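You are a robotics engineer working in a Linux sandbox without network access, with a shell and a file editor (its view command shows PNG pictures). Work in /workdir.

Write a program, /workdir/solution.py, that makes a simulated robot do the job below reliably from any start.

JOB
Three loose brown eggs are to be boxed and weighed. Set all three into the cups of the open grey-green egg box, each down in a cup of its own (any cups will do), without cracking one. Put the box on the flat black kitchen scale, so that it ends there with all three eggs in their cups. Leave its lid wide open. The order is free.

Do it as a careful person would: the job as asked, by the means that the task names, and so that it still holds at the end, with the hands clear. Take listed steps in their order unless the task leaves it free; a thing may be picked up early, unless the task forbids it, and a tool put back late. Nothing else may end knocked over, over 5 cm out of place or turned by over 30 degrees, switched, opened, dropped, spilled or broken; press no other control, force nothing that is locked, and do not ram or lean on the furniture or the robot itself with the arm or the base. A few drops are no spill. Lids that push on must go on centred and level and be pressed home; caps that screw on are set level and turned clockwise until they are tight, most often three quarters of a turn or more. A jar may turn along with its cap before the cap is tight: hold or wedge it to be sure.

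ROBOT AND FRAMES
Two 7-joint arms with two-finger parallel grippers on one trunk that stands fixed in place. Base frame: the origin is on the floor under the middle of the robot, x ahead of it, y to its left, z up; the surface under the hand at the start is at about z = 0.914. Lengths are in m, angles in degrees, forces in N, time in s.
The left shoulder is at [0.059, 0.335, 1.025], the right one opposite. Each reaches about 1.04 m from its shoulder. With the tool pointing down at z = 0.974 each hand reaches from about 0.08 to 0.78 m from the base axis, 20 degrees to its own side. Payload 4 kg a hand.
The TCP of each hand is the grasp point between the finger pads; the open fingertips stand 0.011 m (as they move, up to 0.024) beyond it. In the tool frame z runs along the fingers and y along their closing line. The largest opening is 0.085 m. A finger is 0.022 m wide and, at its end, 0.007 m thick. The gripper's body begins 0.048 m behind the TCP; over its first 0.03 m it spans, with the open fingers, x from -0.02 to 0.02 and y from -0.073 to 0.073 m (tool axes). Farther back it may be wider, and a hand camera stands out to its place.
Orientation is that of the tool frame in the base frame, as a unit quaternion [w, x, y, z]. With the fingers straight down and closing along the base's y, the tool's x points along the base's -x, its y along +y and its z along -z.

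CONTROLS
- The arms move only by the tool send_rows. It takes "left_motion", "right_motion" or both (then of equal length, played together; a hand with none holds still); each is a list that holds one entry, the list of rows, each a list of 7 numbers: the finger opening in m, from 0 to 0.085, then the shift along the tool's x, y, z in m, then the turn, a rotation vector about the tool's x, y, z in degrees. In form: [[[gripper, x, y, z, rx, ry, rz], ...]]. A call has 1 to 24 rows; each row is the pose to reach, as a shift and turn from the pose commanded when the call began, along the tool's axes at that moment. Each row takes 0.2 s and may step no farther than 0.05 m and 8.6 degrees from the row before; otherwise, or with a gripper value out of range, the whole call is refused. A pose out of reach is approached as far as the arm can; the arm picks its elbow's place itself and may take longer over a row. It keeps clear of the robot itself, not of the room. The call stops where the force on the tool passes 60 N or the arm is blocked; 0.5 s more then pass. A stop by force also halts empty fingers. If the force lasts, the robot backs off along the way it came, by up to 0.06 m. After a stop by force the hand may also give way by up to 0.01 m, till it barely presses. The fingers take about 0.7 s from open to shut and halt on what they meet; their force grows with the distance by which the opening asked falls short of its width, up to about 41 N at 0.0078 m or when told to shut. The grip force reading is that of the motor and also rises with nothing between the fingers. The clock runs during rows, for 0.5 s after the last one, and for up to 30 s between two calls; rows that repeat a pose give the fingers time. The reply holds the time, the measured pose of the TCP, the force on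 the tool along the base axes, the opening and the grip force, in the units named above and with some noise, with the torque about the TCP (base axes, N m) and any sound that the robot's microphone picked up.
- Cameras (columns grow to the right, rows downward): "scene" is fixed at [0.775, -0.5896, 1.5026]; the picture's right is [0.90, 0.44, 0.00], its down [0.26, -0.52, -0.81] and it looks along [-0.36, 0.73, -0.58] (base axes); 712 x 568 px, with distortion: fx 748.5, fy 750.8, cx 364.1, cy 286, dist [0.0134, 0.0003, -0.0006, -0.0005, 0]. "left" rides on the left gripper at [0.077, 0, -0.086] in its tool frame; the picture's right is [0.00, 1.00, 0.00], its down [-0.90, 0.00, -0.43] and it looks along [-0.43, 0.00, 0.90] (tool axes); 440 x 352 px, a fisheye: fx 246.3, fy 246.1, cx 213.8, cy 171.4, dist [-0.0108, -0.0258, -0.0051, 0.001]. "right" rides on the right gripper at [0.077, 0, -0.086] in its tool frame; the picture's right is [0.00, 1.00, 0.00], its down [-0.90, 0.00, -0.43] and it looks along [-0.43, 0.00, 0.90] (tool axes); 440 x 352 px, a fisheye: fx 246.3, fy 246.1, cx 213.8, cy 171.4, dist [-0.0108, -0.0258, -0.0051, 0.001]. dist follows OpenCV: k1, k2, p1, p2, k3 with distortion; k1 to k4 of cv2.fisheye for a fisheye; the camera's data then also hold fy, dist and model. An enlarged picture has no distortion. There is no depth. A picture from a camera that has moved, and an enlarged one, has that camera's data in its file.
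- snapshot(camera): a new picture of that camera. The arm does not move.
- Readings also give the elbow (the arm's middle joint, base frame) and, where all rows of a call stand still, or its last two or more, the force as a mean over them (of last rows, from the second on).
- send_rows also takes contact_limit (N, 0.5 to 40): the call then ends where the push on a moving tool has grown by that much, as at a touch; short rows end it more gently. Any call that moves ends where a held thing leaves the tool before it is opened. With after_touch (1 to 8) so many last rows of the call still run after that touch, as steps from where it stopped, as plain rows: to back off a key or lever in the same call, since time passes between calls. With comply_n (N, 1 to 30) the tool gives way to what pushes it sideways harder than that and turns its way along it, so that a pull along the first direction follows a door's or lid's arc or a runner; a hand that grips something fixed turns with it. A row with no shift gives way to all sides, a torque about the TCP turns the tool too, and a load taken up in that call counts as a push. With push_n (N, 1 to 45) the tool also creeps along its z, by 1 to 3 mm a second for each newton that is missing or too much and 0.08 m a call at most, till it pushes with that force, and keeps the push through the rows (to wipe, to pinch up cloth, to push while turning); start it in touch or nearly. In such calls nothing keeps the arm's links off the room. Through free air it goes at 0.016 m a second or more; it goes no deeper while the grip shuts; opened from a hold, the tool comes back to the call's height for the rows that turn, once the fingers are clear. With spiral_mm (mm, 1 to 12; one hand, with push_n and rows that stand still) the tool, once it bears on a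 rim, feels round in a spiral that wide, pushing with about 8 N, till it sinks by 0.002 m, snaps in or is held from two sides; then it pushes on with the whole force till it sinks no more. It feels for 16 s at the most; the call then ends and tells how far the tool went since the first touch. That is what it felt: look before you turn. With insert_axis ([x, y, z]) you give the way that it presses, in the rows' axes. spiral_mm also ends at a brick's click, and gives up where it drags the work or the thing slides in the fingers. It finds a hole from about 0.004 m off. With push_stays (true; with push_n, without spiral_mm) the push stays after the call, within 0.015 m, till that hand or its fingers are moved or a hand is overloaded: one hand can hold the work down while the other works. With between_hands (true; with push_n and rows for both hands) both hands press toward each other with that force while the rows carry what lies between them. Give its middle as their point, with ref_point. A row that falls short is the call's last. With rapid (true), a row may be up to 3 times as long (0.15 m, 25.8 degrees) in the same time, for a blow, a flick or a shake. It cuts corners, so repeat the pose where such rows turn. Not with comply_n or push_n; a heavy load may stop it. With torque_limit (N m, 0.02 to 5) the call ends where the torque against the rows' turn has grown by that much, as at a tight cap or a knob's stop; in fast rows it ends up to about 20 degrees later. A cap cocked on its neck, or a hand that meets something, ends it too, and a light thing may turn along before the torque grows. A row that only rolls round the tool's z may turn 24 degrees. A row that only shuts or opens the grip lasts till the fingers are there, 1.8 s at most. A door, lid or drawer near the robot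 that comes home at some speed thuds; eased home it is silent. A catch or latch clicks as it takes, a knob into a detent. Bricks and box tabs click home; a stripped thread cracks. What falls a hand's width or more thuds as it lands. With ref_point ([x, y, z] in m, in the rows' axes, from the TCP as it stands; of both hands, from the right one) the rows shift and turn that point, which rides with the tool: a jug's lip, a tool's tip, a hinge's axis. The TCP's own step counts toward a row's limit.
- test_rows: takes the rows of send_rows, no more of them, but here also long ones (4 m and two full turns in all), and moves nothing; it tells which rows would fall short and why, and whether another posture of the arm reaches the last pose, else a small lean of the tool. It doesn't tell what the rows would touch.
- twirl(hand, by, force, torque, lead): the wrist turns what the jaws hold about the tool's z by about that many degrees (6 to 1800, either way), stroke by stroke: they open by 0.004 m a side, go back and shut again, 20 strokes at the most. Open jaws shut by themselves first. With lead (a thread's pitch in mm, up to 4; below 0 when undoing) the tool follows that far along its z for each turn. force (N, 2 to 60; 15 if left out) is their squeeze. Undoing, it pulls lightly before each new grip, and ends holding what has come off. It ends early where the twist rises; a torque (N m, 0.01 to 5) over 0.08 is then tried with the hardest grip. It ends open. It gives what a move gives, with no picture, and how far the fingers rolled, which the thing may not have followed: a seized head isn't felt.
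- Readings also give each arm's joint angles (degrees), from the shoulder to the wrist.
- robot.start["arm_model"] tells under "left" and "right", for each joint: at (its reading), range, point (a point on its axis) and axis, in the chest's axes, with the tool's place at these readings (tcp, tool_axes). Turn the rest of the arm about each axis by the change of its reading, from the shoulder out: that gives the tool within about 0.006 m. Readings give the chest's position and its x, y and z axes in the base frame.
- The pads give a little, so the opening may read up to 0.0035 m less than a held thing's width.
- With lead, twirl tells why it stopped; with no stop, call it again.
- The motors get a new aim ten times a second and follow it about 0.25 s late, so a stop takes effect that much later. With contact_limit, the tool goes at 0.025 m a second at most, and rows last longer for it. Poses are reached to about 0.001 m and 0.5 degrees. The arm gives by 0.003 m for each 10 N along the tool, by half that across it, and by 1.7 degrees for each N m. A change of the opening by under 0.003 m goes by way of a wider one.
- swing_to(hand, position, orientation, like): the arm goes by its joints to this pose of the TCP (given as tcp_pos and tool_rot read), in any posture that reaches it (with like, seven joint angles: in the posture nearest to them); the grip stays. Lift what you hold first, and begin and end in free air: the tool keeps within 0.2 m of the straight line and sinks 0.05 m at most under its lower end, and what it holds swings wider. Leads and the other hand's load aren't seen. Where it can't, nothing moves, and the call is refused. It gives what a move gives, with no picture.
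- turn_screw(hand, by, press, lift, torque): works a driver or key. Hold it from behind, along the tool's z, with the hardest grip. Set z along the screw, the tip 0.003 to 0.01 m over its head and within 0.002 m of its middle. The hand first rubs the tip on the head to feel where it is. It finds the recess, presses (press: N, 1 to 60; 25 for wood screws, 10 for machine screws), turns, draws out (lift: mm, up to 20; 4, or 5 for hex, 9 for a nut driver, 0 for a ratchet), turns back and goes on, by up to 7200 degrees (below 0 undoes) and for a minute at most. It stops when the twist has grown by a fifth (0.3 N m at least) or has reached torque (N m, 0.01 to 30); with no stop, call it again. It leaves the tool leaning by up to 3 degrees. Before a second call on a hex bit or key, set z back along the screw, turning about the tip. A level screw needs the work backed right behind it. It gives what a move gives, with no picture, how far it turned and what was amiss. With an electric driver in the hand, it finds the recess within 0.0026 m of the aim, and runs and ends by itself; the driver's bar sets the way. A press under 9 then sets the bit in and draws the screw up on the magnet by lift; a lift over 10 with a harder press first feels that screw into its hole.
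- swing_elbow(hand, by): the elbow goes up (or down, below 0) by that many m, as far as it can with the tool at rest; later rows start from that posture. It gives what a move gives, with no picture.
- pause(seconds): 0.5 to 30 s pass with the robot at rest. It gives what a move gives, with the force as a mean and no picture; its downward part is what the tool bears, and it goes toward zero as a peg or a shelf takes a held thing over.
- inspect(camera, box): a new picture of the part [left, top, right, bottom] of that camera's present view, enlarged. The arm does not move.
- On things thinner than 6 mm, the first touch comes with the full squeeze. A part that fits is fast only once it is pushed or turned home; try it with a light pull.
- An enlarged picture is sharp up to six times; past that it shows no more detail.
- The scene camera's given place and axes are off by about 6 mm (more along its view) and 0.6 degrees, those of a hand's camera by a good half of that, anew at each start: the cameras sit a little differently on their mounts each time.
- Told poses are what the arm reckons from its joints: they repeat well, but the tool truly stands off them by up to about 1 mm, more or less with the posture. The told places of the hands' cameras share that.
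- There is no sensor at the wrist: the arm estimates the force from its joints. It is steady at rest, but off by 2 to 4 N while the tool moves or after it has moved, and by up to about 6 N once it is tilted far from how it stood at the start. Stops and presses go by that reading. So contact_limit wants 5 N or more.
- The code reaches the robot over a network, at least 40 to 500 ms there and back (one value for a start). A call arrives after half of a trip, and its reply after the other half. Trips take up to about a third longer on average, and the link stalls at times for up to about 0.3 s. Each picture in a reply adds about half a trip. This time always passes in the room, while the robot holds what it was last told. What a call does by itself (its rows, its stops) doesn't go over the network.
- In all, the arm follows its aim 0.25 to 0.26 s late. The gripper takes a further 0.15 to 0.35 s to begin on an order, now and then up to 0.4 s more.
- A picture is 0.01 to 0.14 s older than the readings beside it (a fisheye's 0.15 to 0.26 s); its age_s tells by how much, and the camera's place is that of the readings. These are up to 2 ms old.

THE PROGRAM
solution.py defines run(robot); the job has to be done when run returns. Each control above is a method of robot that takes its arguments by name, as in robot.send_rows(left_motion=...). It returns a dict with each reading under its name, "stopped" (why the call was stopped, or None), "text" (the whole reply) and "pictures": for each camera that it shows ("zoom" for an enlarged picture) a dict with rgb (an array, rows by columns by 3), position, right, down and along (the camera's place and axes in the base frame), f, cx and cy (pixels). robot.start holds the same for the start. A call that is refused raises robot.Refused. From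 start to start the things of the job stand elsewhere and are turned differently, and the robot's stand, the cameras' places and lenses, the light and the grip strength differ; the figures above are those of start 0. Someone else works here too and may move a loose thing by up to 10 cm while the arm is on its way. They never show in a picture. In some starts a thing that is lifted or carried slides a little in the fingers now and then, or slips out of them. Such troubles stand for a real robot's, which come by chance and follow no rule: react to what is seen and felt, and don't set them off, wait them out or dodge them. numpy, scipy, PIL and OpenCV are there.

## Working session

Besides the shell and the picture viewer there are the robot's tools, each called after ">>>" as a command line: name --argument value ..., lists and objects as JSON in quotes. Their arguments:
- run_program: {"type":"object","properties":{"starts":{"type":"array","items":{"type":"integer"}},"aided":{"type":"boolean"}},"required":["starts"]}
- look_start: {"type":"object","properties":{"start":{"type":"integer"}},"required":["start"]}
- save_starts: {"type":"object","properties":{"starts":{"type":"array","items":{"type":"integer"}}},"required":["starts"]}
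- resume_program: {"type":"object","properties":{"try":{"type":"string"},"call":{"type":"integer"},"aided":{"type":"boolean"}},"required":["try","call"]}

Start 0 reads:
clock: 0.0
left_tcp_pos: [0.4217, 0.1834, 1.139]
left_tool_rot: [0.0, 0.0, 1.0, 0.0]
left_wrist_force: [0.0, 0.0, 0.0]
left_ft_torque: [0.0, 0.0, 0.0]
left_finger_gap: 0.0851
left_grasp_force: 0.0
left_joint angles: [-7.9, 13.9, -39.9, 76.8, 8.8, 92.4, 149.2]
left_elbow: [0.1551, 0.35, 1.434]
right_tcp_pos: [0.4289, -0.1661, 1.139]
right_tool_rot: [0.0, 0.0, 1.0, 0.0]
right_wrist_force: [0.0, 0.0, 0.0]
right_ft_torque: [0.0, 0.0, 0.0]
right_finger_gap: 0.0851
right_grasp_force: 0.0
right_joint angles: [-0.5, 15.0, -33.6, 74.5, 8.3, 92.9, 148.2]
right_elbow: [0.1659, -0.3369, 1.4319]
chest position: [-0.0001, 0.0001, 1.0248]
chest axes: [[1.0, -0.0002, 0.0], [0.0002, 1.0, 0.0], [0.0, 0.0, 1.0]]
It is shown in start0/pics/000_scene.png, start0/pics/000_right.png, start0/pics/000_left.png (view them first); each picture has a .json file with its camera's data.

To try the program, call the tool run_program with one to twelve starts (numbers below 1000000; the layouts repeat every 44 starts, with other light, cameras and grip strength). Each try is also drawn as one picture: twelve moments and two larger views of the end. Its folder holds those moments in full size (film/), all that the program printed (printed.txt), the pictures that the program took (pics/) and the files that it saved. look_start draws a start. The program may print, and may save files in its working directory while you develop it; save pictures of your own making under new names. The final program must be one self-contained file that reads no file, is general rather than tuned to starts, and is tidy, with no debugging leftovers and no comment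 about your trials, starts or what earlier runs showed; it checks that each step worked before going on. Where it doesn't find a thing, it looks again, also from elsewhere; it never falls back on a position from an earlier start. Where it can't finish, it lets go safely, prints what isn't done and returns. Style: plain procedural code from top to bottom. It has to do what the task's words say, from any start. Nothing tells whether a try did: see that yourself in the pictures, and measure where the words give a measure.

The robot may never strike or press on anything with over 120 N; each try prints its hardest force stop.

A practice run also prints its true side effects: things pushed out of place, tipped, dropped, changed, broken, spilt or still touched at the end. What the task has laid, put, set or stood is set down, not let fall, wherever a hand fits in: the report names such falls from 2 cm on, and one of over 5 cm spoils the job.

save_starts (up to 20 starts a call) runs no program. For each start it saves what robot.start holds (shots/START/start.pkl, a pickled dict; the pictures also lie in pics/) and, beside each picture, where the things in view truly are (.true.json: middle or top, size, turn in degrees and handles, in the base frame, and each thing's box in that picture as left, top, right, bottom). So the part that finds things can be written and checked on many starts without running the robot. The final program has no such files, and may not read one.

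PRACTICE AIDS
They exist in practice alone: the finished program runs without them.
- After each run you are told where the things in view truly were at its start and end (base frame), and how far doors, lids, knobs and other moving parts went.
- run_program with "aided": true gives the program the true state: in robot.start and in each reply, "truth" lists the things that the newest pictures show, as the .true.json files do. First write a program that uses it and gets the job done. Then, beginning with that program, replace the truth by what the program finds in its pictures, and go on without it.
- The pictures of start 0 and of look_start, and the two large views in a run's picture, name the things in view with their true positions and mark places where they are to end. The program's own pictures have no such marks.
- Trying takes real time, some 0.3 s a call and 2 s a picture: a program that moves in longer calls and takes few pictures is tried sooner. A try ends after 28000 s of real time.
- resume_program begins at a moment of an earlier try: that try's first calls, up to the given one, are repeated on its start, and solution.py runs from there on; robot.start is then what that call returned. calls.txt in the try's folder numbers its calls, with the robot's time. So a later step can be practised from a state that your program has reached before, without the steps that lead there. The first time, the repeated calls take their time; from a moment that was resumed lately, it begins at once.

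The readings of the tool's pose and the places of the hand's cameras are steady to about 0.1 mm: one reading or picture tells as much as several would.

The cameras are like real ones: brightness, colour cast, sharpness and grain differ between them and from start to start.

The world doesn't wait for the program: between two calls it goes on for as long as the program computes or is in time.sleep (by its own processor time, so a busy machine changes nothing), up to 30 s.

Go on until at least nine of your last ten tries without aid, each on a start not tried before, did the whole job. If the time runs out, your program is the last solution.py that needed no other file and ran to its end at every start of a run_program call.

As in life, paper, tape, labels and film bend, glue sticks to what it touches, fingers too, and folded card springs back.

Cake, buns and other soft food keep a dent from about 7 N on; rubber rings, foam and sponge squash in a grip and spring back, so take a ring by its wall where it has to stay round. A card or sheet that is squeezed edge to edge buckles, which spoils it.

```bash
cd /workdir; ls -laR . | head -50; cat start0/pics/*.json; nproc; free -g; python3 -c "import cv2, scipy, numpy, sys; print(cv2.__version__, scipy.__version__, numpy.__version__, sys.version)"; pip list 2>/dev/null
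```

```text
.:
total 16
drwxr-xr-x  4 agent agent 4096 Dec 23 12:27 .
drwxr-xr-x 22 root  root  4096 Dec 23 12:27 ..
drwxr-xr-x  2 agent agent 4096 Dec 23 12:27 pics
drwxr-xr-x  3 agent agent 4096 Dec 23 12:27 start0

./pics:
total 8
drwxr-xr-x 2 agent agent 4096 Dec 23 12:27 .
drwxr-xr-x 4 agent agent 4096 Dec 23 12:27 ..

./start0:
total 12
drwxr-xr-x 3 agent agent 4096 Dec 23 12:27 .
drwxr-xr-x 4 agent agent 4096 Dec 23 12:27 ..
drwxr-xr-x 2 agent agent 4096 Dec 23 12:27 pics

./start0/pics:
total 1052
drwxr-xr-x 2 agent agent   4096 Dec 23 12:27 .
drwxr-xr-x 3 agent agent   4096 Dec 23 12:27 ..
-rw-r--r-- 1 agent agent    274 Jan  1  1970 000_left.json
-rw-r--r-- 1 agent agent 259540 Jan  1  1970 000_left.png
-rw-r--r-- 1 agent agent    272 Jan  1  1970 000_right.json
-rw-r--r-- 1 agent agent 242956 Jan  1  1970 000_right.png
-rw-r--r-- 1 agent agent    276 Jan  1  1970 000_scene.json
-rw-r--r-- 1 agent agent 547601 Jan  1  1970 000_scene.png
{"position": [0.3448, 0.1836, 1.2256], "right": [-0.0014, 1.0, -0.0007], "down": [0.9026, 0.0015, 0.4304], "along": [0.4304, -0.0001, -0.9026], "f": 246.3, "cx": 213.8, "cy": 171.4, "fy": 246.1, "dist": [-0.0108, -0.0258, -0.0051, 0.001], "model": "fisheye", "age_s": 0.233}{"position": [0.3514, -0.166, 1.2249], "right": [-0.0011, 1.0, 0.0001], "down": [0.9029, 0.0009, 0.4299], "along": [0.4299, 0.0005, -0.9029], "f": 246.3, "cx": 213.8, "cy": 171.4, "fy": 246.1, "dist": [-0.0108, -0.0258, -0.0051, 0.001], "model": "fisheye", "age_s": 0.172}{"position": [0.775, -0.5896, 1.5026], "right": [0.8987, 0.4386, 0.0], "down": [0.2552, -0.5228, -0.8134], "along": [-0.3568, 0.7309, -0.5818], "f": 748.5, "cx": 364.1, "cy": 286.0, "fy": 750.8, "dist": [0.0134, 0.0003, -0.0006, -0.0005, 0], "model": "radial", "age_s": 0.084}2
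               total        used        free      shared  buff/cache   available
Mem:               3           0           3           0           0           3
Swap:              0           0           0
4.12.0 1.16.1 2.3.5 3.13.15 (main, Aug  5 2026, 12:25:43) [GCC 15.3.0]
```

View /workdir/start0/pics/000_scene.png

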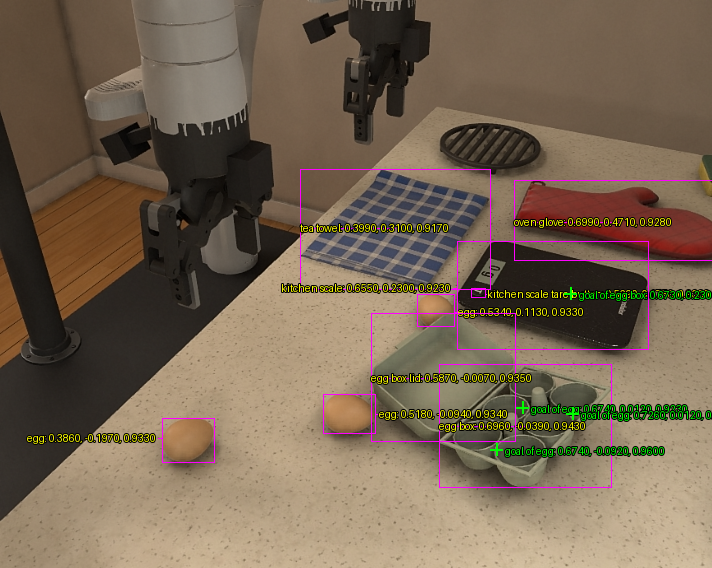

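View /workdir/start0/pics/000_right.png

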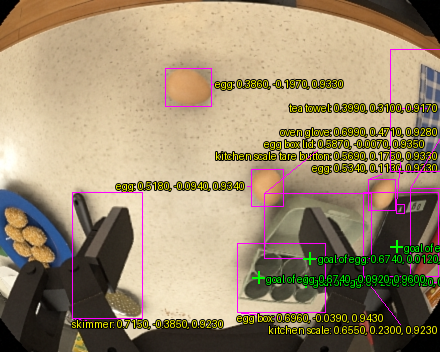

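View /workdir/start0/pics/000_left.png

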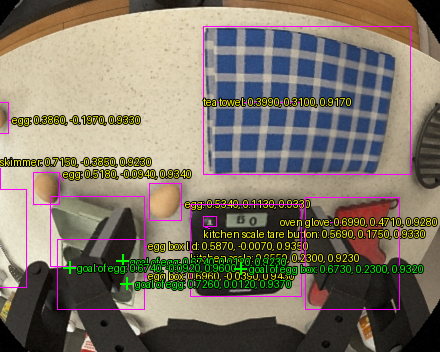

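>>> save_starts --starts '[0,1,2,3,4,5,6,7,8,9,10,11,12,13,14,15,16,17,18,19]'

```text
shots/0: start.pkl, pics/000_scene.true.json, pics/000_right.true.json, pics/000_left.true.json
shots/1: start.pkl, pics/000_scene.true.json, pics/000_right.true.json, pics/000_left.true.json
shots/2: start.pkl, pics/000_scene.true.json, pics/000_right.true.json, pics/000_left.true.json
shots/3: start.pkl, pics/000_scene.true.json, pics/000_right.true.json, pics/000_left.true.json
shots/4: start.pkl, pics/000_scene.true.json, pics/000_right.true.json, pics/000_left.true.json
shots/5: start.pkl, pics/000_scene.true.json, pics/000_right.true.json, pics/000_left.true.json
shots/6: start.pkl, pics/000_scene.true.json, pics/000_right.true.json, pics/000_left.true.json
shots/7: start.pkl, pics/000_scene.true.json, pics/000_right.true.json, pics/000_left.true.json
shots/8: start.pkl, pics/000_scene.true.json, pics/000_right.true.json, pics/000_left.true.json
shots/9: start.pkl, pics/000_scene.true.json, pics/000_right.true.json, pics/000_left.true.json
shots/10: start.pkl, pics/000_scene.true.json, pics/000_right.true.json, pics/000_left.true.json
shots/11: start.pkl, pics/000_scene.true.json, pics/000_right.true.json, pics/000_left.true.json
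shots/12: start.pkl, pics/000_scene.true.json, pics/000_right.true.json, pics/000_left.true.json
shots/13: start.pkl, pics/000_scene.true.json, pics/000_right.true.json, pics/000_left.true.json
shots/14: start.pkl, pics/000_scene.true.json, pics/000_right.true.json, pics/000_left.true.json
shots/15: start.pkl, pics/000_scene.true.json, pics/000_right.true.json, pics/000_left.true.json
shots/16: start.pkl, pics/000_scene.true.json, pics/000_right.true.json, pics/000_left.true.json
shots/17: start.pkl, pics/000_scene.true.json, pics/000_right.true.json, pics/000_left.true.json
shots/18: start.pkl, pics/000_scene.true.json, pics/000_right.true.json, pics/000_left.true.json
shots/19: start.pkl, pics/000_scene.true.json, pics/000_right.true.json, pics/000_left.true.json
```

```bash
cd /workdir; ls -la shots/0 shots/0/pics; cat shots/0/pics/000_scene.true.json; python3 -c "
import pickle
d=pickle.load(open('shots/0/start.pkl','rb'))
for k,v in d.items():
    if k=='pictures':
        for c,p in v.items(): print(c,{a:(b.shape if a=='rgb' else b) for a,b in p.items()})
    else: print(k,repr(v))
"
```

```text
shots/0:
total 2112
drwxr-xr-x  3 agent agent    4096 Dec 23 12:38 .
drwxr-xr-x 22 agent agent    4096 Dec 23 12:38 ..
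drwxr-xr-x  2 agent agent    4096 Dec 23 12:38 pics
-rw-r--r--  1 agent agent 2147510 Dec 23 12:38 start.pkl

shots/0/pics:
total 1044
drwxr-xr-x 2 agent agent   4096 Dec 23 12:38 .
drwxr-xr-x 3 agent agent   4096 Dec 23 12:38 ..
-rw-r--r-- 1 agent agent    274 Jan  1  1970 000_left.json
-rw-r--r-- 1 agent agent 252562 Jan  1  1970 000_left.png
-rw-r--r-- 1 agent agent   2127 Jan  1  1970 000_left.true.json
-rw-r--r-- 1 agent agent    272 Jan  1  1970 000_right.json
-rw-r--r-- 1 agent agent 229799 Jan  1  1970 000_right.png
-rw-r--r-- 1 agent agent   2132 Jan  1  1970 000_right.true.json
-rw-r--r-- 1 agent agent    276 Jan  1  1970 000_scene.json
-rw-r--r-- 1 agent agent 547440 Jan  1  1970 000_scene.png
-rw-r--r-- 1 agent agent   2106 Jan  1  1970 000_scene.true.json
{"time_s": 0.0, "things": [{"name": "egg", "centre": [0.518, -0.094, 0.934], "size": [0.042, 0.042, 0.055], "yaw": 111.0, "tilt": 90, "foot_top_z": [0.906, 0.962], "box": [323, 394, 375, 433]}, {"name": "egg box", "centre": [0.696, -0.039, 0.943], "size": [0.156, 0.106, 0.034], "yaw": 74.0, "tilt": 16, "foot_top_z": [0.912, 0.974], "box": [439, 364, 611, 487]}, {"name": "egg", "centre": [0.534, 0.113, 0.933], "size": [0.042, 0.042, 0.055], "yaw": 66.0, "tilt": 98, "foot_top_z": [0.901, 0.966], "box": [417, 294, 454, 326]}, {"name": "egg", "centre": [0.386, -0.197, 0.933], "size": [0.042, 0.042, 0.055], "yaw": -9.0, "tilt": 98, "foot_top_z": [0.901, 0.966], "box": [162, 418, 214, 462]}, {"name": "kitchen scale pan", "top": [0.673, 0.23, 0.932], "size": [0.146, 0.14], "yaw": -90.0}, {"name": "kitchen scale tare button", "centre": [0.569, 0.175, 0.933], "handles": [[0.569, 0.175, 0.935]], "moves": "slides", "axis": [0.0, 0.0, -1.0], "now": -0.0, "shut_open": [0.0, 0.002], "box": [471, 288, 485, 297]}, {"name":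 "tea towel", "centre": [0.399, 0.31, 0.917], "corners": [[0.496, 0.175, 0.915], [0.497, 0.448, 0.915], [0.307, 0.446, 0.916], [0.304, 0.172, 0.915]], "top_z": 0.93, "own_corners": [[0.304, 0.172, 0.915], [0.31, 0.171, 0.917], [0.31, 0.181, 0.918], [0.307, 0.182, 0.919]], "lies_open": 0.26, "box": [300, 169, 490, 289]}, {"name": "egg box lid", "centre": [0.587, -0.007, 0.935], "handles": [[0.539, 0.007, 0.968]], "moves": "turns", "axis": [-0.28, -0.96, 0.0], "pivot": [0.642, -0.023, 0.946], "now": 150.0, "shut_open": [0.0, 150.0], "box": [371, 313, 515, 441]}, {"name": "kitchen scale", "centre": [0.655, 0.23, 0.923], "size": [0.17, 0.22, 0.018], "yaw": -90.0, "tilt": 0, "foot_top_z": [0.914, 0.932], "box": [457, 241, 648, 349]}, {"name": "skimmer", "centre": [0.715, -0.385, 0.923], "size": [0.344, 0.105, 0.019], "yaw": 1.0, "tilt": 0, "foot_top_z": [0.914, 0.933], "handles": [[0.601, -0.387, 0.922]]}, {"name": "oven glove", "centre": [0.699, 0.471, 0.928], "size": [0.292, 0.18, 0.028], "yaw": 5.0, "tilt": 0, "foot_top_z": [0.914, 0.942], "box": [514, 180, 728, 260]}]}stopped None
text 'clock: 0.0\nleft_tcp_pos: [0.4217, 0.1834, 1.139]\nleft_tool_rot: [0.0, 0.0, 1.0, 0.0]\nleft_wrist_force: [0.0, 0.0, 0.0]\nleft_ft_torque: [0.0, 0.0, 0.0]\nleft_finger_gap: 0.0851\nleft_grasp_force: 0.0\nleft_joint angles: [-7.9, 13.9, -39.9, 76.8, 8.8, 92.4, 149.2]\nleft_elbow: [0.1551, 0.35, 1.434]\nright_tcp_pos: [0.4289, -0.1661, 1.139]\nright_tool_rot: [0.0, 0.0, 1.0, 0.0]\nright_wrist_force: [0.0, 0.0, 0.0]\nright_ft_torque: [0.0, 0.0, 0.0]\nright_finger_gap: 0.0851\nright_grasp_force: 0.0\nright_joint angles: [-0.5, 15.0, -33.6, 74.5, 8.3, 92.9, 148.2]\nright_elbow: [0.1659, -0.3369, 1.4319]\nchest position: [-0.0001, 0.0001, 1.0248]\nchest axes: [[1.0, -0.0002, 0.0], [0.0002, 1.0,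 0.0], [0.0, 0.0, 1.0]]'
clock 0.0
left_tcp_pos [0.4217, 0.1834, 1.139]
left_tool_rot [0.0, 0.0, 1.0, 0.0]
left_wrist_force [0.0, 0.0, 0.0]
left_ft_torque [0.0, 0.0, 0.0]
left_finger_gap 0.0851
left_grasp_force 0.0
left_joint angles [-7.9, 13.9, -39.9, 76.8, 8.8, 92.4, 149.2]
left_elbow [0.1551, 0.35, 1.434]
right_tcp_pos [0.4289, -0.1661, 1.139]
right_tool_rot [0.0, 0.0, 1.0, 0.0]
right_wrist_force [0.0, 0.0, 0.0]
right_ft_torque [0.0, 0.0, 0.0]
right_finger_gap 0.0851
right_grasp_force 0.0
right_joint angles [-0.5, 15.0, -33.6, 74.5, 8.3, 92.9, 148.2]
right_elbow [0.1659, -0.3369, 1.4319]
chest position [-0.0001, 0.0001, 1.0248]
chest axes [[1.0, -0.0002, 0.0], [0.0002, 1.0, 0.0], [0.0, 0.0, 1.0]]
scene {'position': array([ 0.775 , -0.5896,  1.5026]), 'right': array([0.8987, 0.4386, 0.    ]), 'down': array([ 0.2552, -0.5228, -0.8134]), 'along': array([-0.3568,  0.7309, -0.5818]), 'f': 748.5, 'cx': 364.1, 'cy': 286.0, 'fy': 750.8, 'dist': array([ 0.0134,  0.0003, -0.0006, -0.0005,  0.    ]), 'model': 'radial', 'age_s': 0.084, 'rgb': (568, 712, 3)}
right {'position': array([ 0.3514, -0.166 ,  1.2249]), 'right': array([-1.1e-03,  1.0e+00,  1.0e-04]), 'down': array([9.029e-01, 9.000e-04, 4.299e-01]), 'along': array([ 4.299e-01,  5.000e-04, -9.029e-01]), 'f': 246.3, 'cx': 213.8, 'cy': 171.4, 'fy': 246.1, 'dist': array([-0.0108, -0.0258, -0.0051,  0.001 ]), 'model': 'fisheye', 'age_s': 0.172, 'rgb': (352, 440, 3)}
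left {'position': array([0.3448, 0.1836, 1.2256]), 'right': array([-1.4e-03,  1.0e+00, -7.0e-04]), 'down': array([0.9026, 0.0015, 0.4304]), 'along': array([ 4.304e-01, -1.000e-04, -9.026e-01]), 'f': 246.3, 'cx': 213.8, 'cy': 171.4, 'fy': 246.1, 'dist': array([-0.0108, -0.0258, -0.0051,  0.001 ]), 'model': 'fisheye', 'age_s': 0.233, 'rgb': (352, 440, 3)}
arm_model {'left': {'at': [-7.87, 13.89, -39.85, 76.76, 8.82, 92.43, 149.22], 'range': [[-175.0, 175.0], [-126.0, 126.0], [-175.0, 175.0], [2.0, 145.0], [-175.0, 175.0], [-117.0, 117.0], [-175.0, 175.0]], 'point': [[0.06, 0.33, -0.1284], [0.0593, 0.3353, 0.0], [0.1084, 0.3485, 0.2042], [0.1552, 0.3501, 0.4094], [0.3308, 0.2381, 0.4194], [0.4217, 0.1839, 0.4239], [0.4216, 0.1836, 0.2565]], 'axis': [[0.0, 0.0, -1.0], [-0.1369, 0.9906, 0.0], [0.2377, 0.0329, 0.9708], [0.5112, 0.8456, -0.1538], [0.8584, -0.5111, 0.043], [0.5116, 0.8592, -0.0007], [0.0001, -0.0008, -1.0]], 'slides': [False, False, False, False, False, False, False], 'tcp': [0.4216, 0.1835, 0.1144], 'tool_axes': [[-1.0, -0.0002, -0.0001], [-0.0002, 1.0, -0.0008], [0.0001, -0.0008, -1.0]]}, 'right': {'at': [-0.45, 15.04, -33.62, 74.55, 8.28, 92.86, 148.15], 'range': [[-175.0, 175.0], [-126.0, 126.0], [-175.0, 175.0], [2.0, 145.0], [-175.0, 175.0], [-117.0, 117.0], [-175.0, 175.0]], 'point': [[0.06, -0.33, -0.1284], [0.06, -0.3354, 0.0], [0.1145, -0.3422, 0.2032], [0.1657, -0.3373, 0.4073], [0.3392, -0.2221, 0.4184], [0.429, -0.1661, 0.4236], [0.4288, -0.1661, 0.2561]], 'axis': [[0.0, 0.0, 1.0], [0.0079, 1.0, 0.0], [-0.2595, 0.002, -0.9657], [-0.5282, 0.8369, 0.1437], [-0.8484, -0.527, -0.049], [-0.5277, 0.8495, -0.0001], [0.0007, 0.0005, 1.0]], 'slides': [False, False, False, False, False, False, False], 'tcp': [0.4287, -0.1661, 0.1141], 'tool_axes': [[-1.0, 0.0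, 0.0007], [0.0, 1.0, -0.0005], [-0.0007, -0.0005, -1.0]]}}
```

>>> save_starts --starts '[20,21,22,23,24,25,26,27,28,29,30,31,32,33,34,35,36,37,38,39]'

```text
shots/20: start.pkl, pics/000_scene.true.json, pics/000_right.true.json, pics/000_left.true.json
shots/21: start.pkl, pics/000_scene.true.json, pics/000_right.true.json, pics/000_left.true.json
shots/22: start.pkl, pics/000_scene.true.json, pics/000_right.true.json, pics/000_left.true.json
shots/23: start.pkl, pics/000_scene.true.json, pics/000_right.true.json, pics/000_left.true.json
shots/24: start.pkl, pics/000_scene.true.json, pics/000_right.true.json, pics/000_left.true.json
shots/25: start.pkl, pics/000_scene.true.json, pics/000_right.true.json, pics/000_left.true.json
shots/26: start.pkl, pics/000_scene.true.json, pics/000_right.true.json, pics/000_left.true.json
shots/27: start.pkl, pics/000_scene.true.json, pics/000_right.true.json, pics/000_left.true.json
shots/28: start.pkl, pics/000_scene.true.json, pics/000_right.true.json, pics/000_left.true.json
shots/29: start.pkl, pics/000_scene.true.json, pics/000_right.true.json, pics/000_left.true.json
shots/30: start.pkl, pics/000_scene.true.json, pics/000_right.true.json, pics/000_left.true.json
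shots/31: start.pkl, pics/000_scene.true.json, pics/000_right.true.json, pics/000_left.true.json
shots/32: start.pkl, pics/000_scene.true.json, pics/000_right.true.json, pics/000_left.true.json
shots/33: start.pkl, pics/000_scene.true.json, pics/000_right.true.json, pics/000_left.true.json
shots/34: start.pkl, pics/000_scene.true.json, pics/000_right.true.json, pics/000_left.true.json
shots/35: start.pkl, pics/000_scene.true.json, pics/000_right.true.json, pics/000_left.true.json
shots/36: start.pkl, pics/000_scene.true.json, pics/000_right.true.json, pics/000_left.true.json
shots/37: start.pkl, pics/000_scene.true.json, pics/000_right.true.json, pics/000_left.true.json
shots/38: start.pkl, pics/000_scene.true.json, pics/000_right.true.json, pics/000_left.true.json
shots/39: start.pkl, pics/000_scene.true.json, pics/000_right.true.json, pics/000_left.true.json
```

>>> save_starts --starts '[40,41,42,43]'

```text
shots/40: start.pkl, pics/000_scene.true.json, pics/000_right.true.json, pics/000_left.true.json
shots/41: start.pkl, pics/000_scene.true.json, pics/000_right.true.json, pics/000_left.true.json
shots/42: start.pkl, pics/000_scene.true.json, pics/000_right.true.json, pics/000_left.true.json
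shots/43: start.pkl, pics/000_scene.true.json, pics/000_right.true.json, pics/000_left.true.json
```

```bash
cd /workdir; mkdir -p dev; cat > dev/mont.py <<'E'
import sys, cv2, numpy as np
def mont(files, out, cols, scale=1.0, labels=None):
    ims=[cv2.imread(f) if isinstance(f,str) else f for f in files]
    h=max(i.shape[0] for i in ims); w=max(i.shape[1] for i in ims)
    rows=(len(ims)+cols-1)//cols
    M=np.zeros((rows*h,cols*w,3),np.uint8)
    for k,i in enumerate(ims):
        r,c=divmod(k,cols); M[r*h:r*h+i.shape[0],c*w:c*w+i.shape[1]]=i
        if labels: cv2.putText(M,str(labels[k]),(c*w+5,r*h+20),0,0.7,(0,255,255),2)
    if scale!=1: M=cv2.resize(M,None,fx=scale,fy=scale,interpolation=cv2.INTER_AREA if scale<1 else cv2.INTER_CUBIC)
    cv2.imwrite(out,M)
E
cd dev; python3 -c "
from mont import mont
for a in range(0,44,12):
    s=list(range(a,min(a+12,44)))
    mont([f'../shots/{i}/pics/000_scene.png' for i in s],f'm{a}.png',4,0.68,s)
"
```

```text
(no output)
```

View /workdir/dev/m0.png

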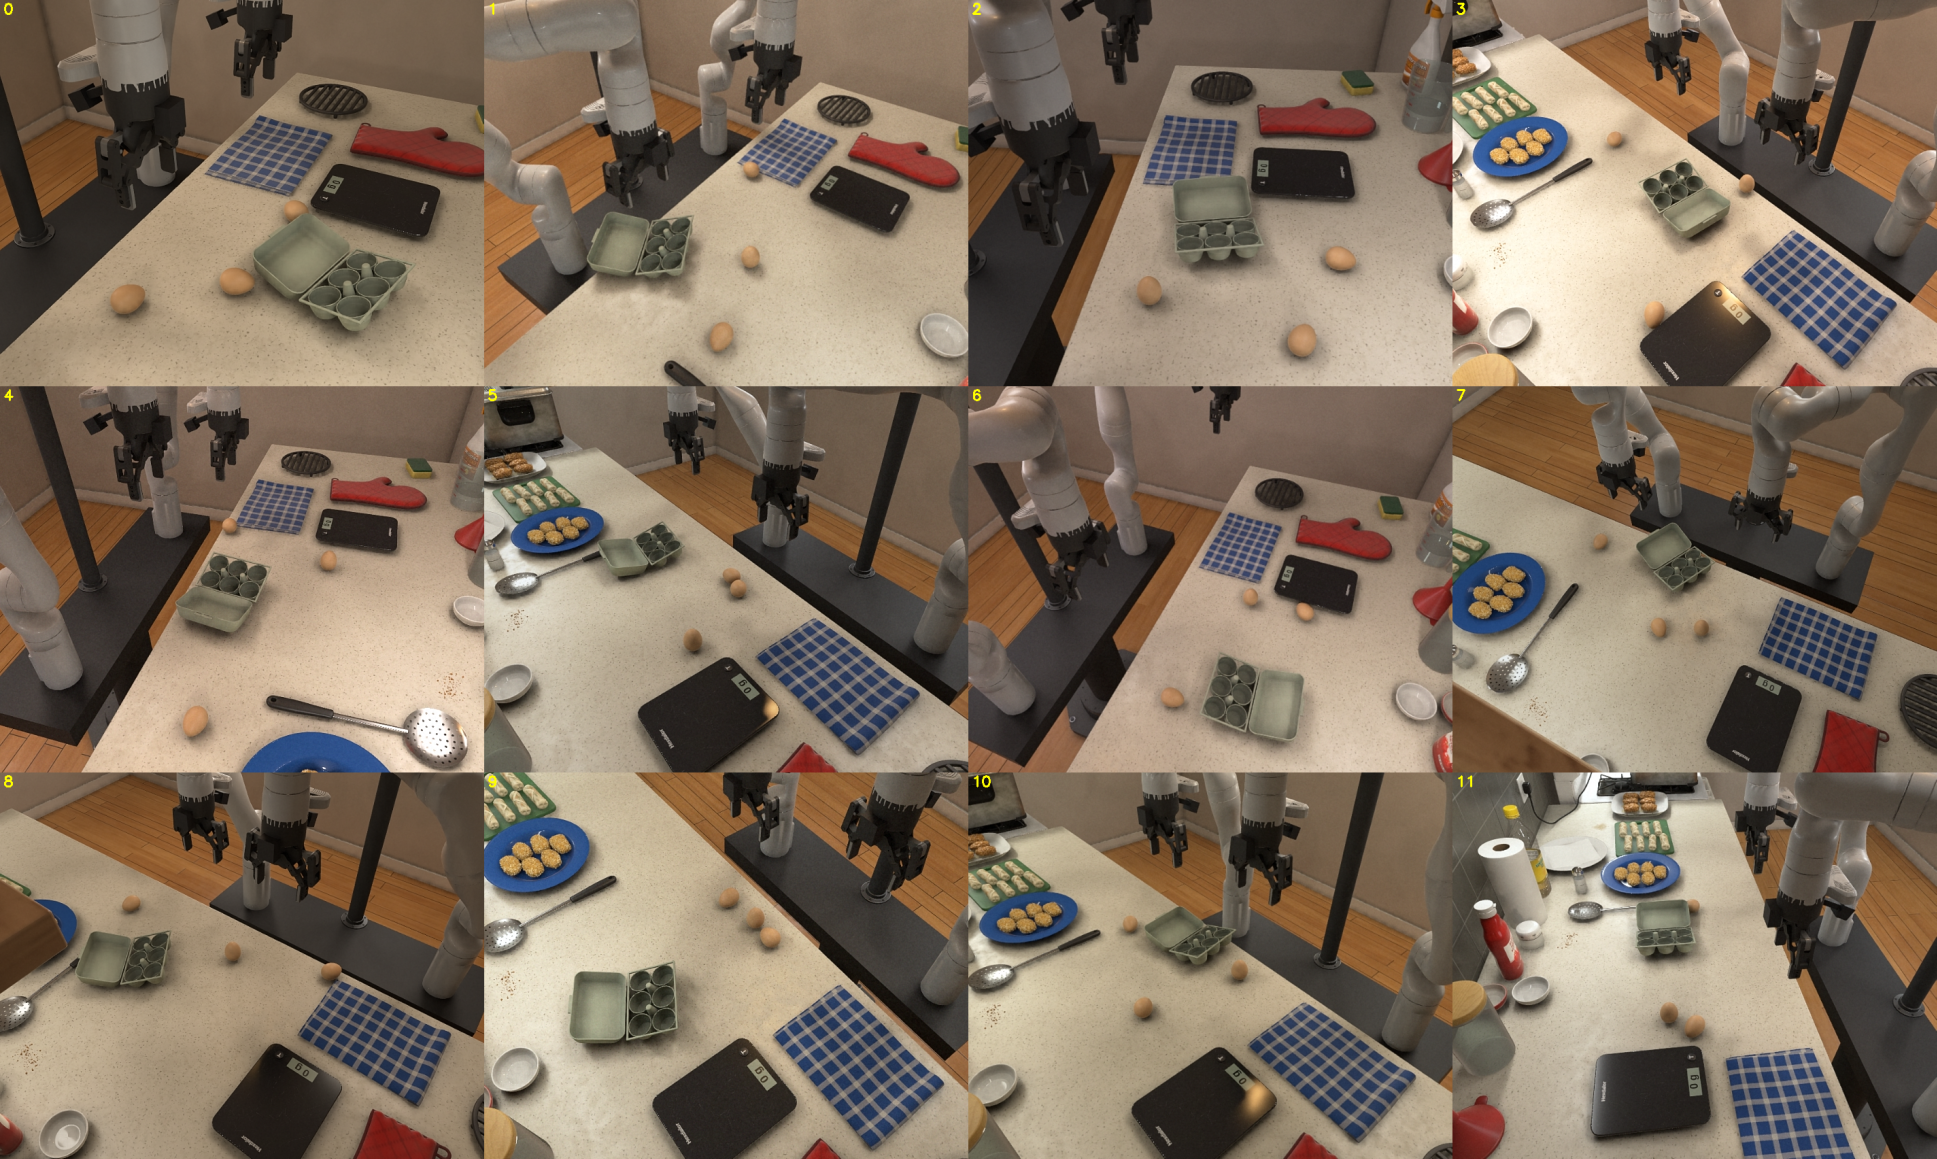

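View /workdir/dev/m12.png

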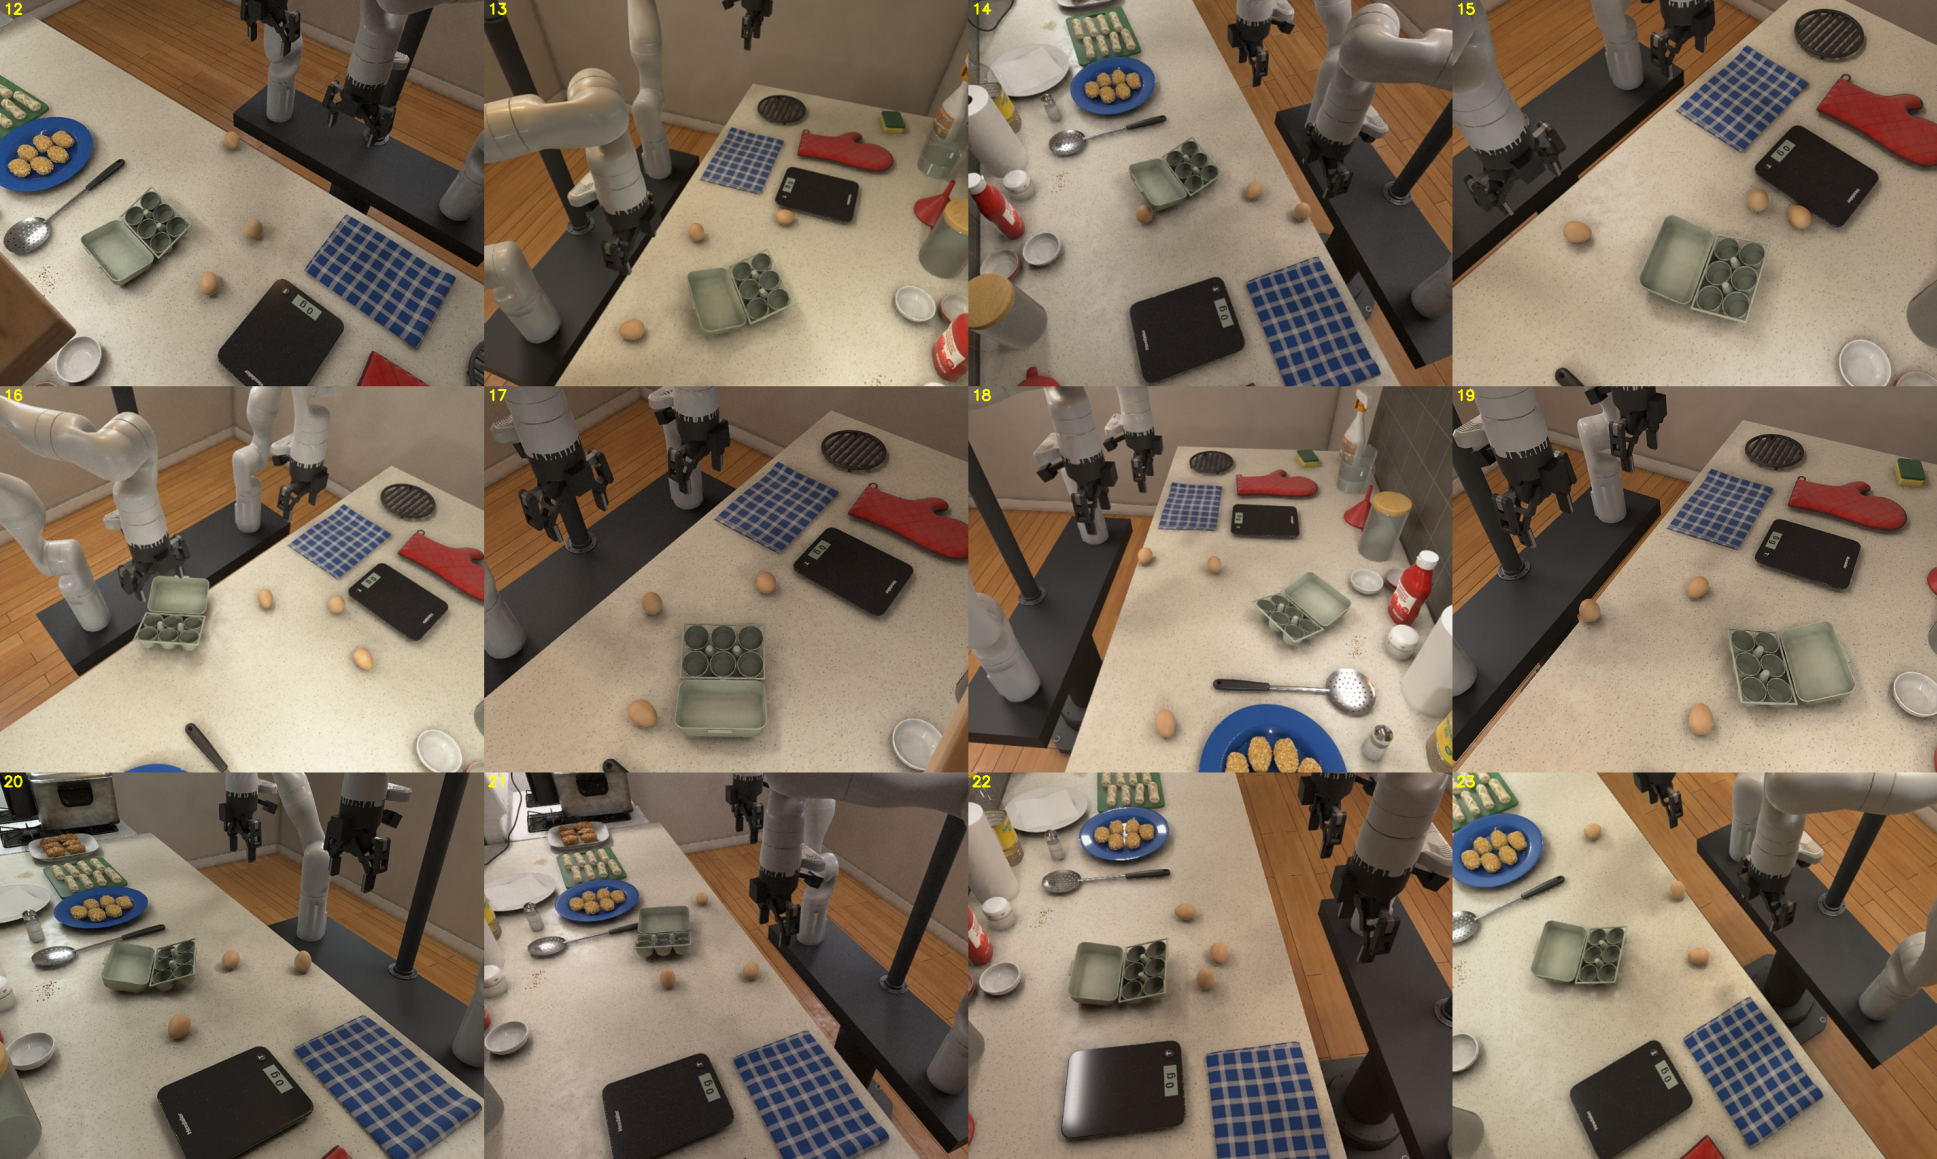

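View /workdir/dev/m24.png

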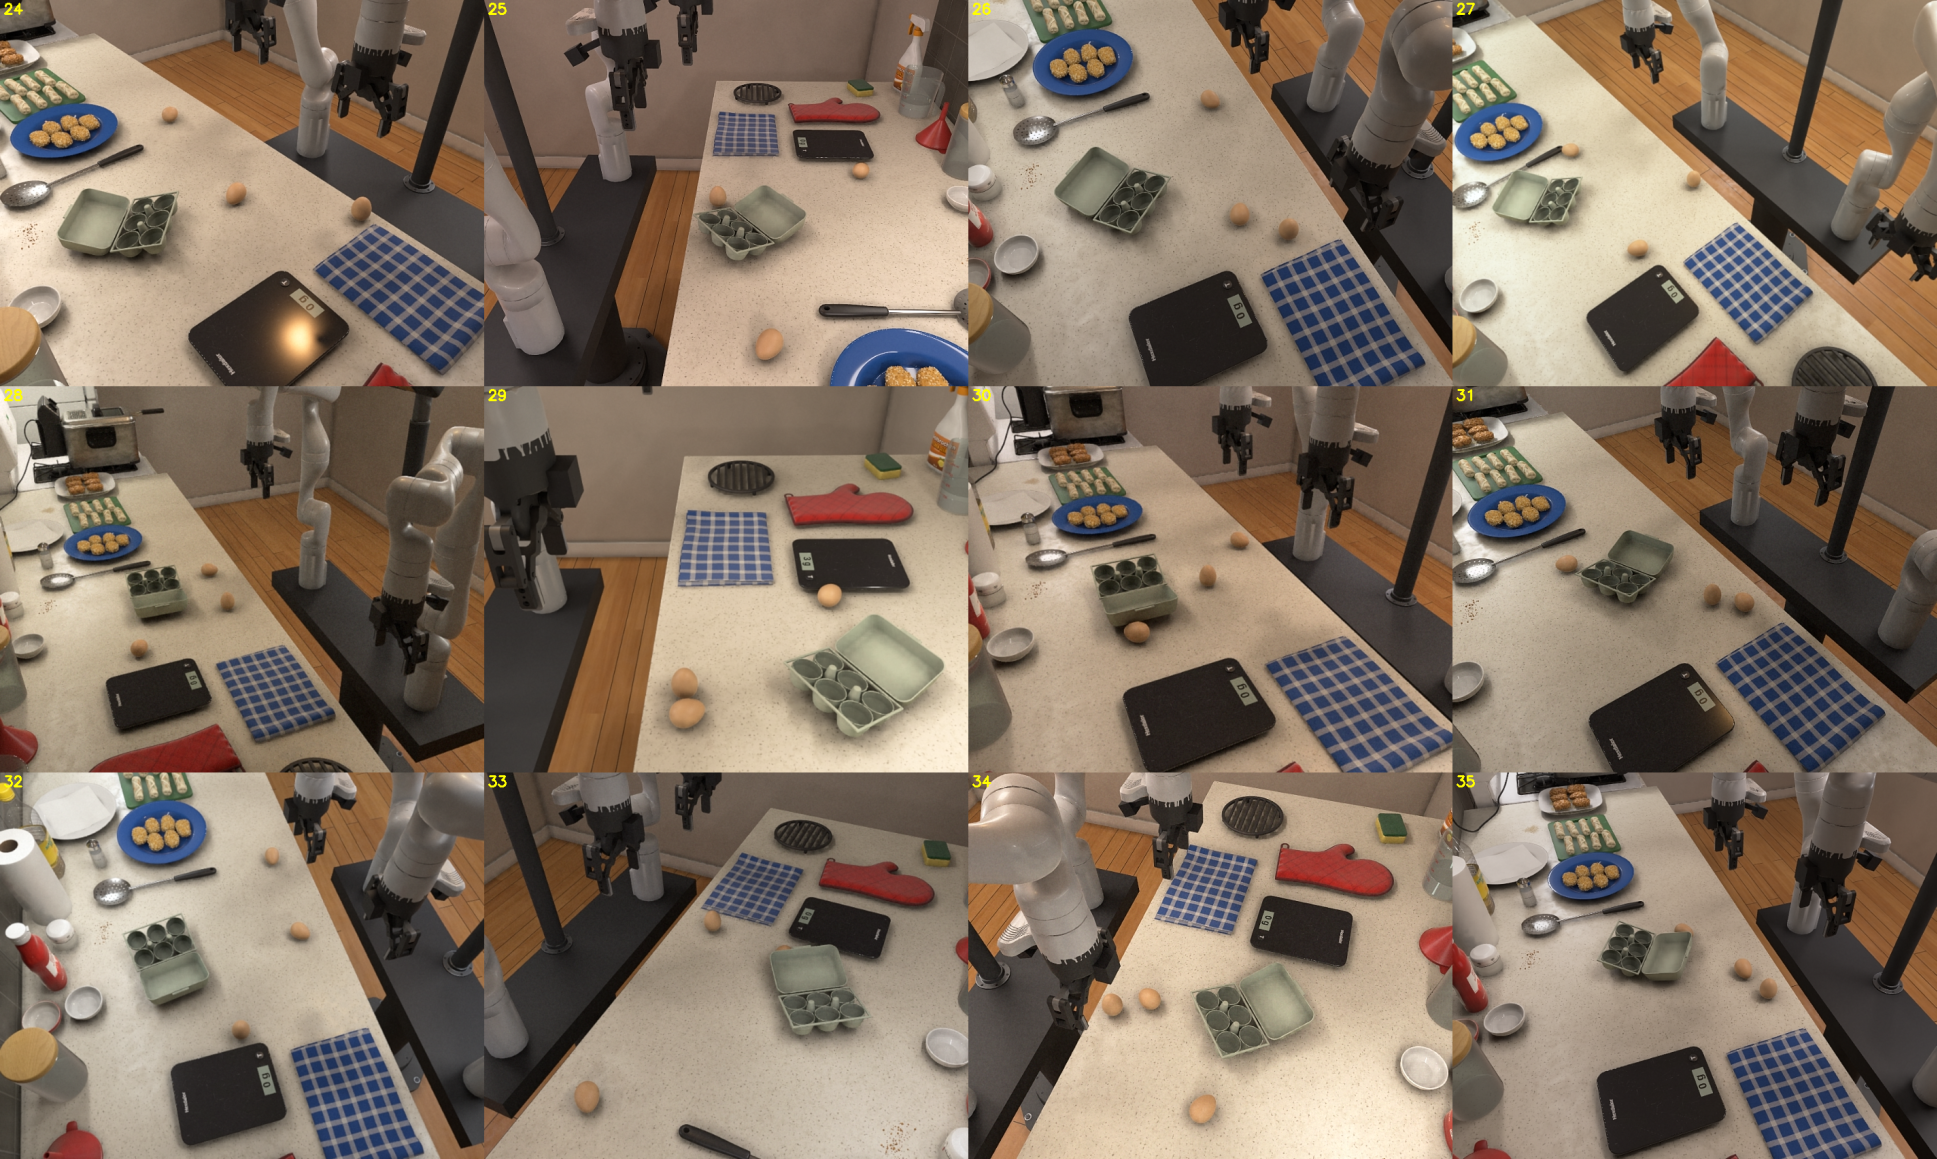

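View /workdir/dev/m36.png

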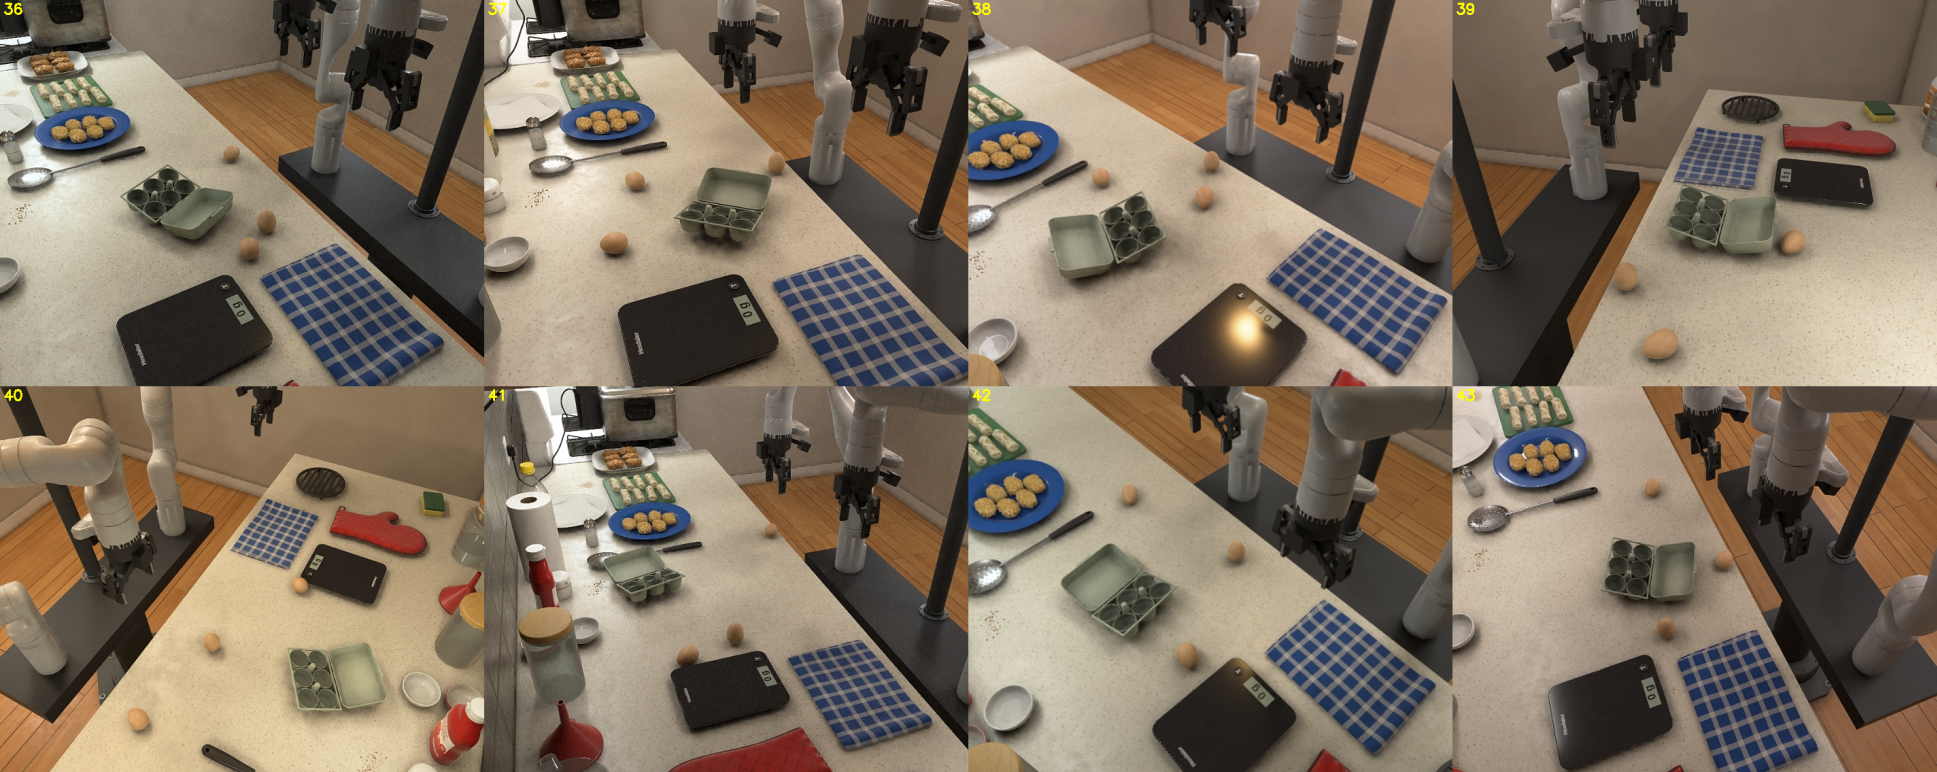

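```bash
cd /workdir/dev; cat > truth.py <<'E'
import json,pickle,numpy as np
def truth(i):
    T={}
    for c in ['scene','left','right']:
        for t in json.load(open(f'/workdir/shots/{i}/pics/000_{c}.true.json'))['things']:
            k=(t['name'],tuple(t.get('centre',t.get('top',[0]))))
            T[k]=t
    return list(T.values())
def start(i): return pickle.load(open(f'/workdir/shots/{i}/start.pkl','rb'))
E
python3 -c "
from truth import *
for i in range(44):
    T=truth(i); s=start(i)
    g=lambda n:[t for t in T if t['name']==n]
    b=g('egg box')[0]; l=g('egg box lid')[0]; sc=g('kitchen scale')[0]
    print(i,'box',b['centre'],b['yaw'],b['tilt'],'lid',l['now'],'sc',sc['centre'][:2],sc['yaw'],'eggs',[(*e['centre'][:2],int(e['yaw']),e['tilt']) for e in g('egg')],'ch',s['chest position'][2])
print(set((t['name'],tuple(t.get('size',[]))) for i in range(44) for t in truth(i)))
"
```

```text
0 box [0.696, -0.039, 0.943] 74.0 16 lid 150.0 sc [0.655, 0.23] -90.0 eggs [(0.518, -0.094, 111, 90), (0.534, 0.113, 66, 98), (0.386, -0.197, -9, 98)] ch 1.0248
1 box [0.376, -0.248, 0.943] 121.0 16 lid 150.0 sc [0.655, 0.18] -90.0 eggs [(0.365, 0.102, -96, 102), (0.537, -0.16, 122, 0), (0.593, -0.344, -157, 98)] ch 1.0248
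2 box [0.541, -0.067, 0.943] 12.0 16 lid 150.0 sc [0.705, 0.18] -90.0 eggs [(0.766, -0.079, 106, 102), (0.438, -0.187, 175, 0), (0.692, -0.251, -10, 98)] ch 1.0248
3 box [0.498, -0.124, 0.943] -6.0 16 lid 150.0 sc [0.705, 0.23] -90.0 eggs [(0.751, 0.122, 151, 102), (0.342, -0.002, -176, 0), (0.492, -0.409, 137, 95)] ch 1.0248
4 box [0.437, -0.094, 0.943] 173.0 16 lid 150.0 sc [0.705, 0.23] -90.0 eggs [(0.349, 0.145, -150, 102), (0.646, 0.044, -3, 0), (0.479, -0.471, -170, 95)] ch 1.0249
5 box [0.567, -0.29, 0.943] -97.0 16 lid 150.0 sc [0.755, 0.23] -90.0 eggs [(0.494, -0.012, -22, 102), (0.688, 0.072, 18, 0), (0.479, -0.063, -161, 98)] ch 1.0248Traceback (most recent call last):
  File "<string>", line 6, in <module>
    b=g('egg box')[0]; l=g('egg box lid')[0]; sc=g('kitchen scale')[0]
                         ~~~~~~~~~~~~~~~~^^^
IndexError: list index out of range
```

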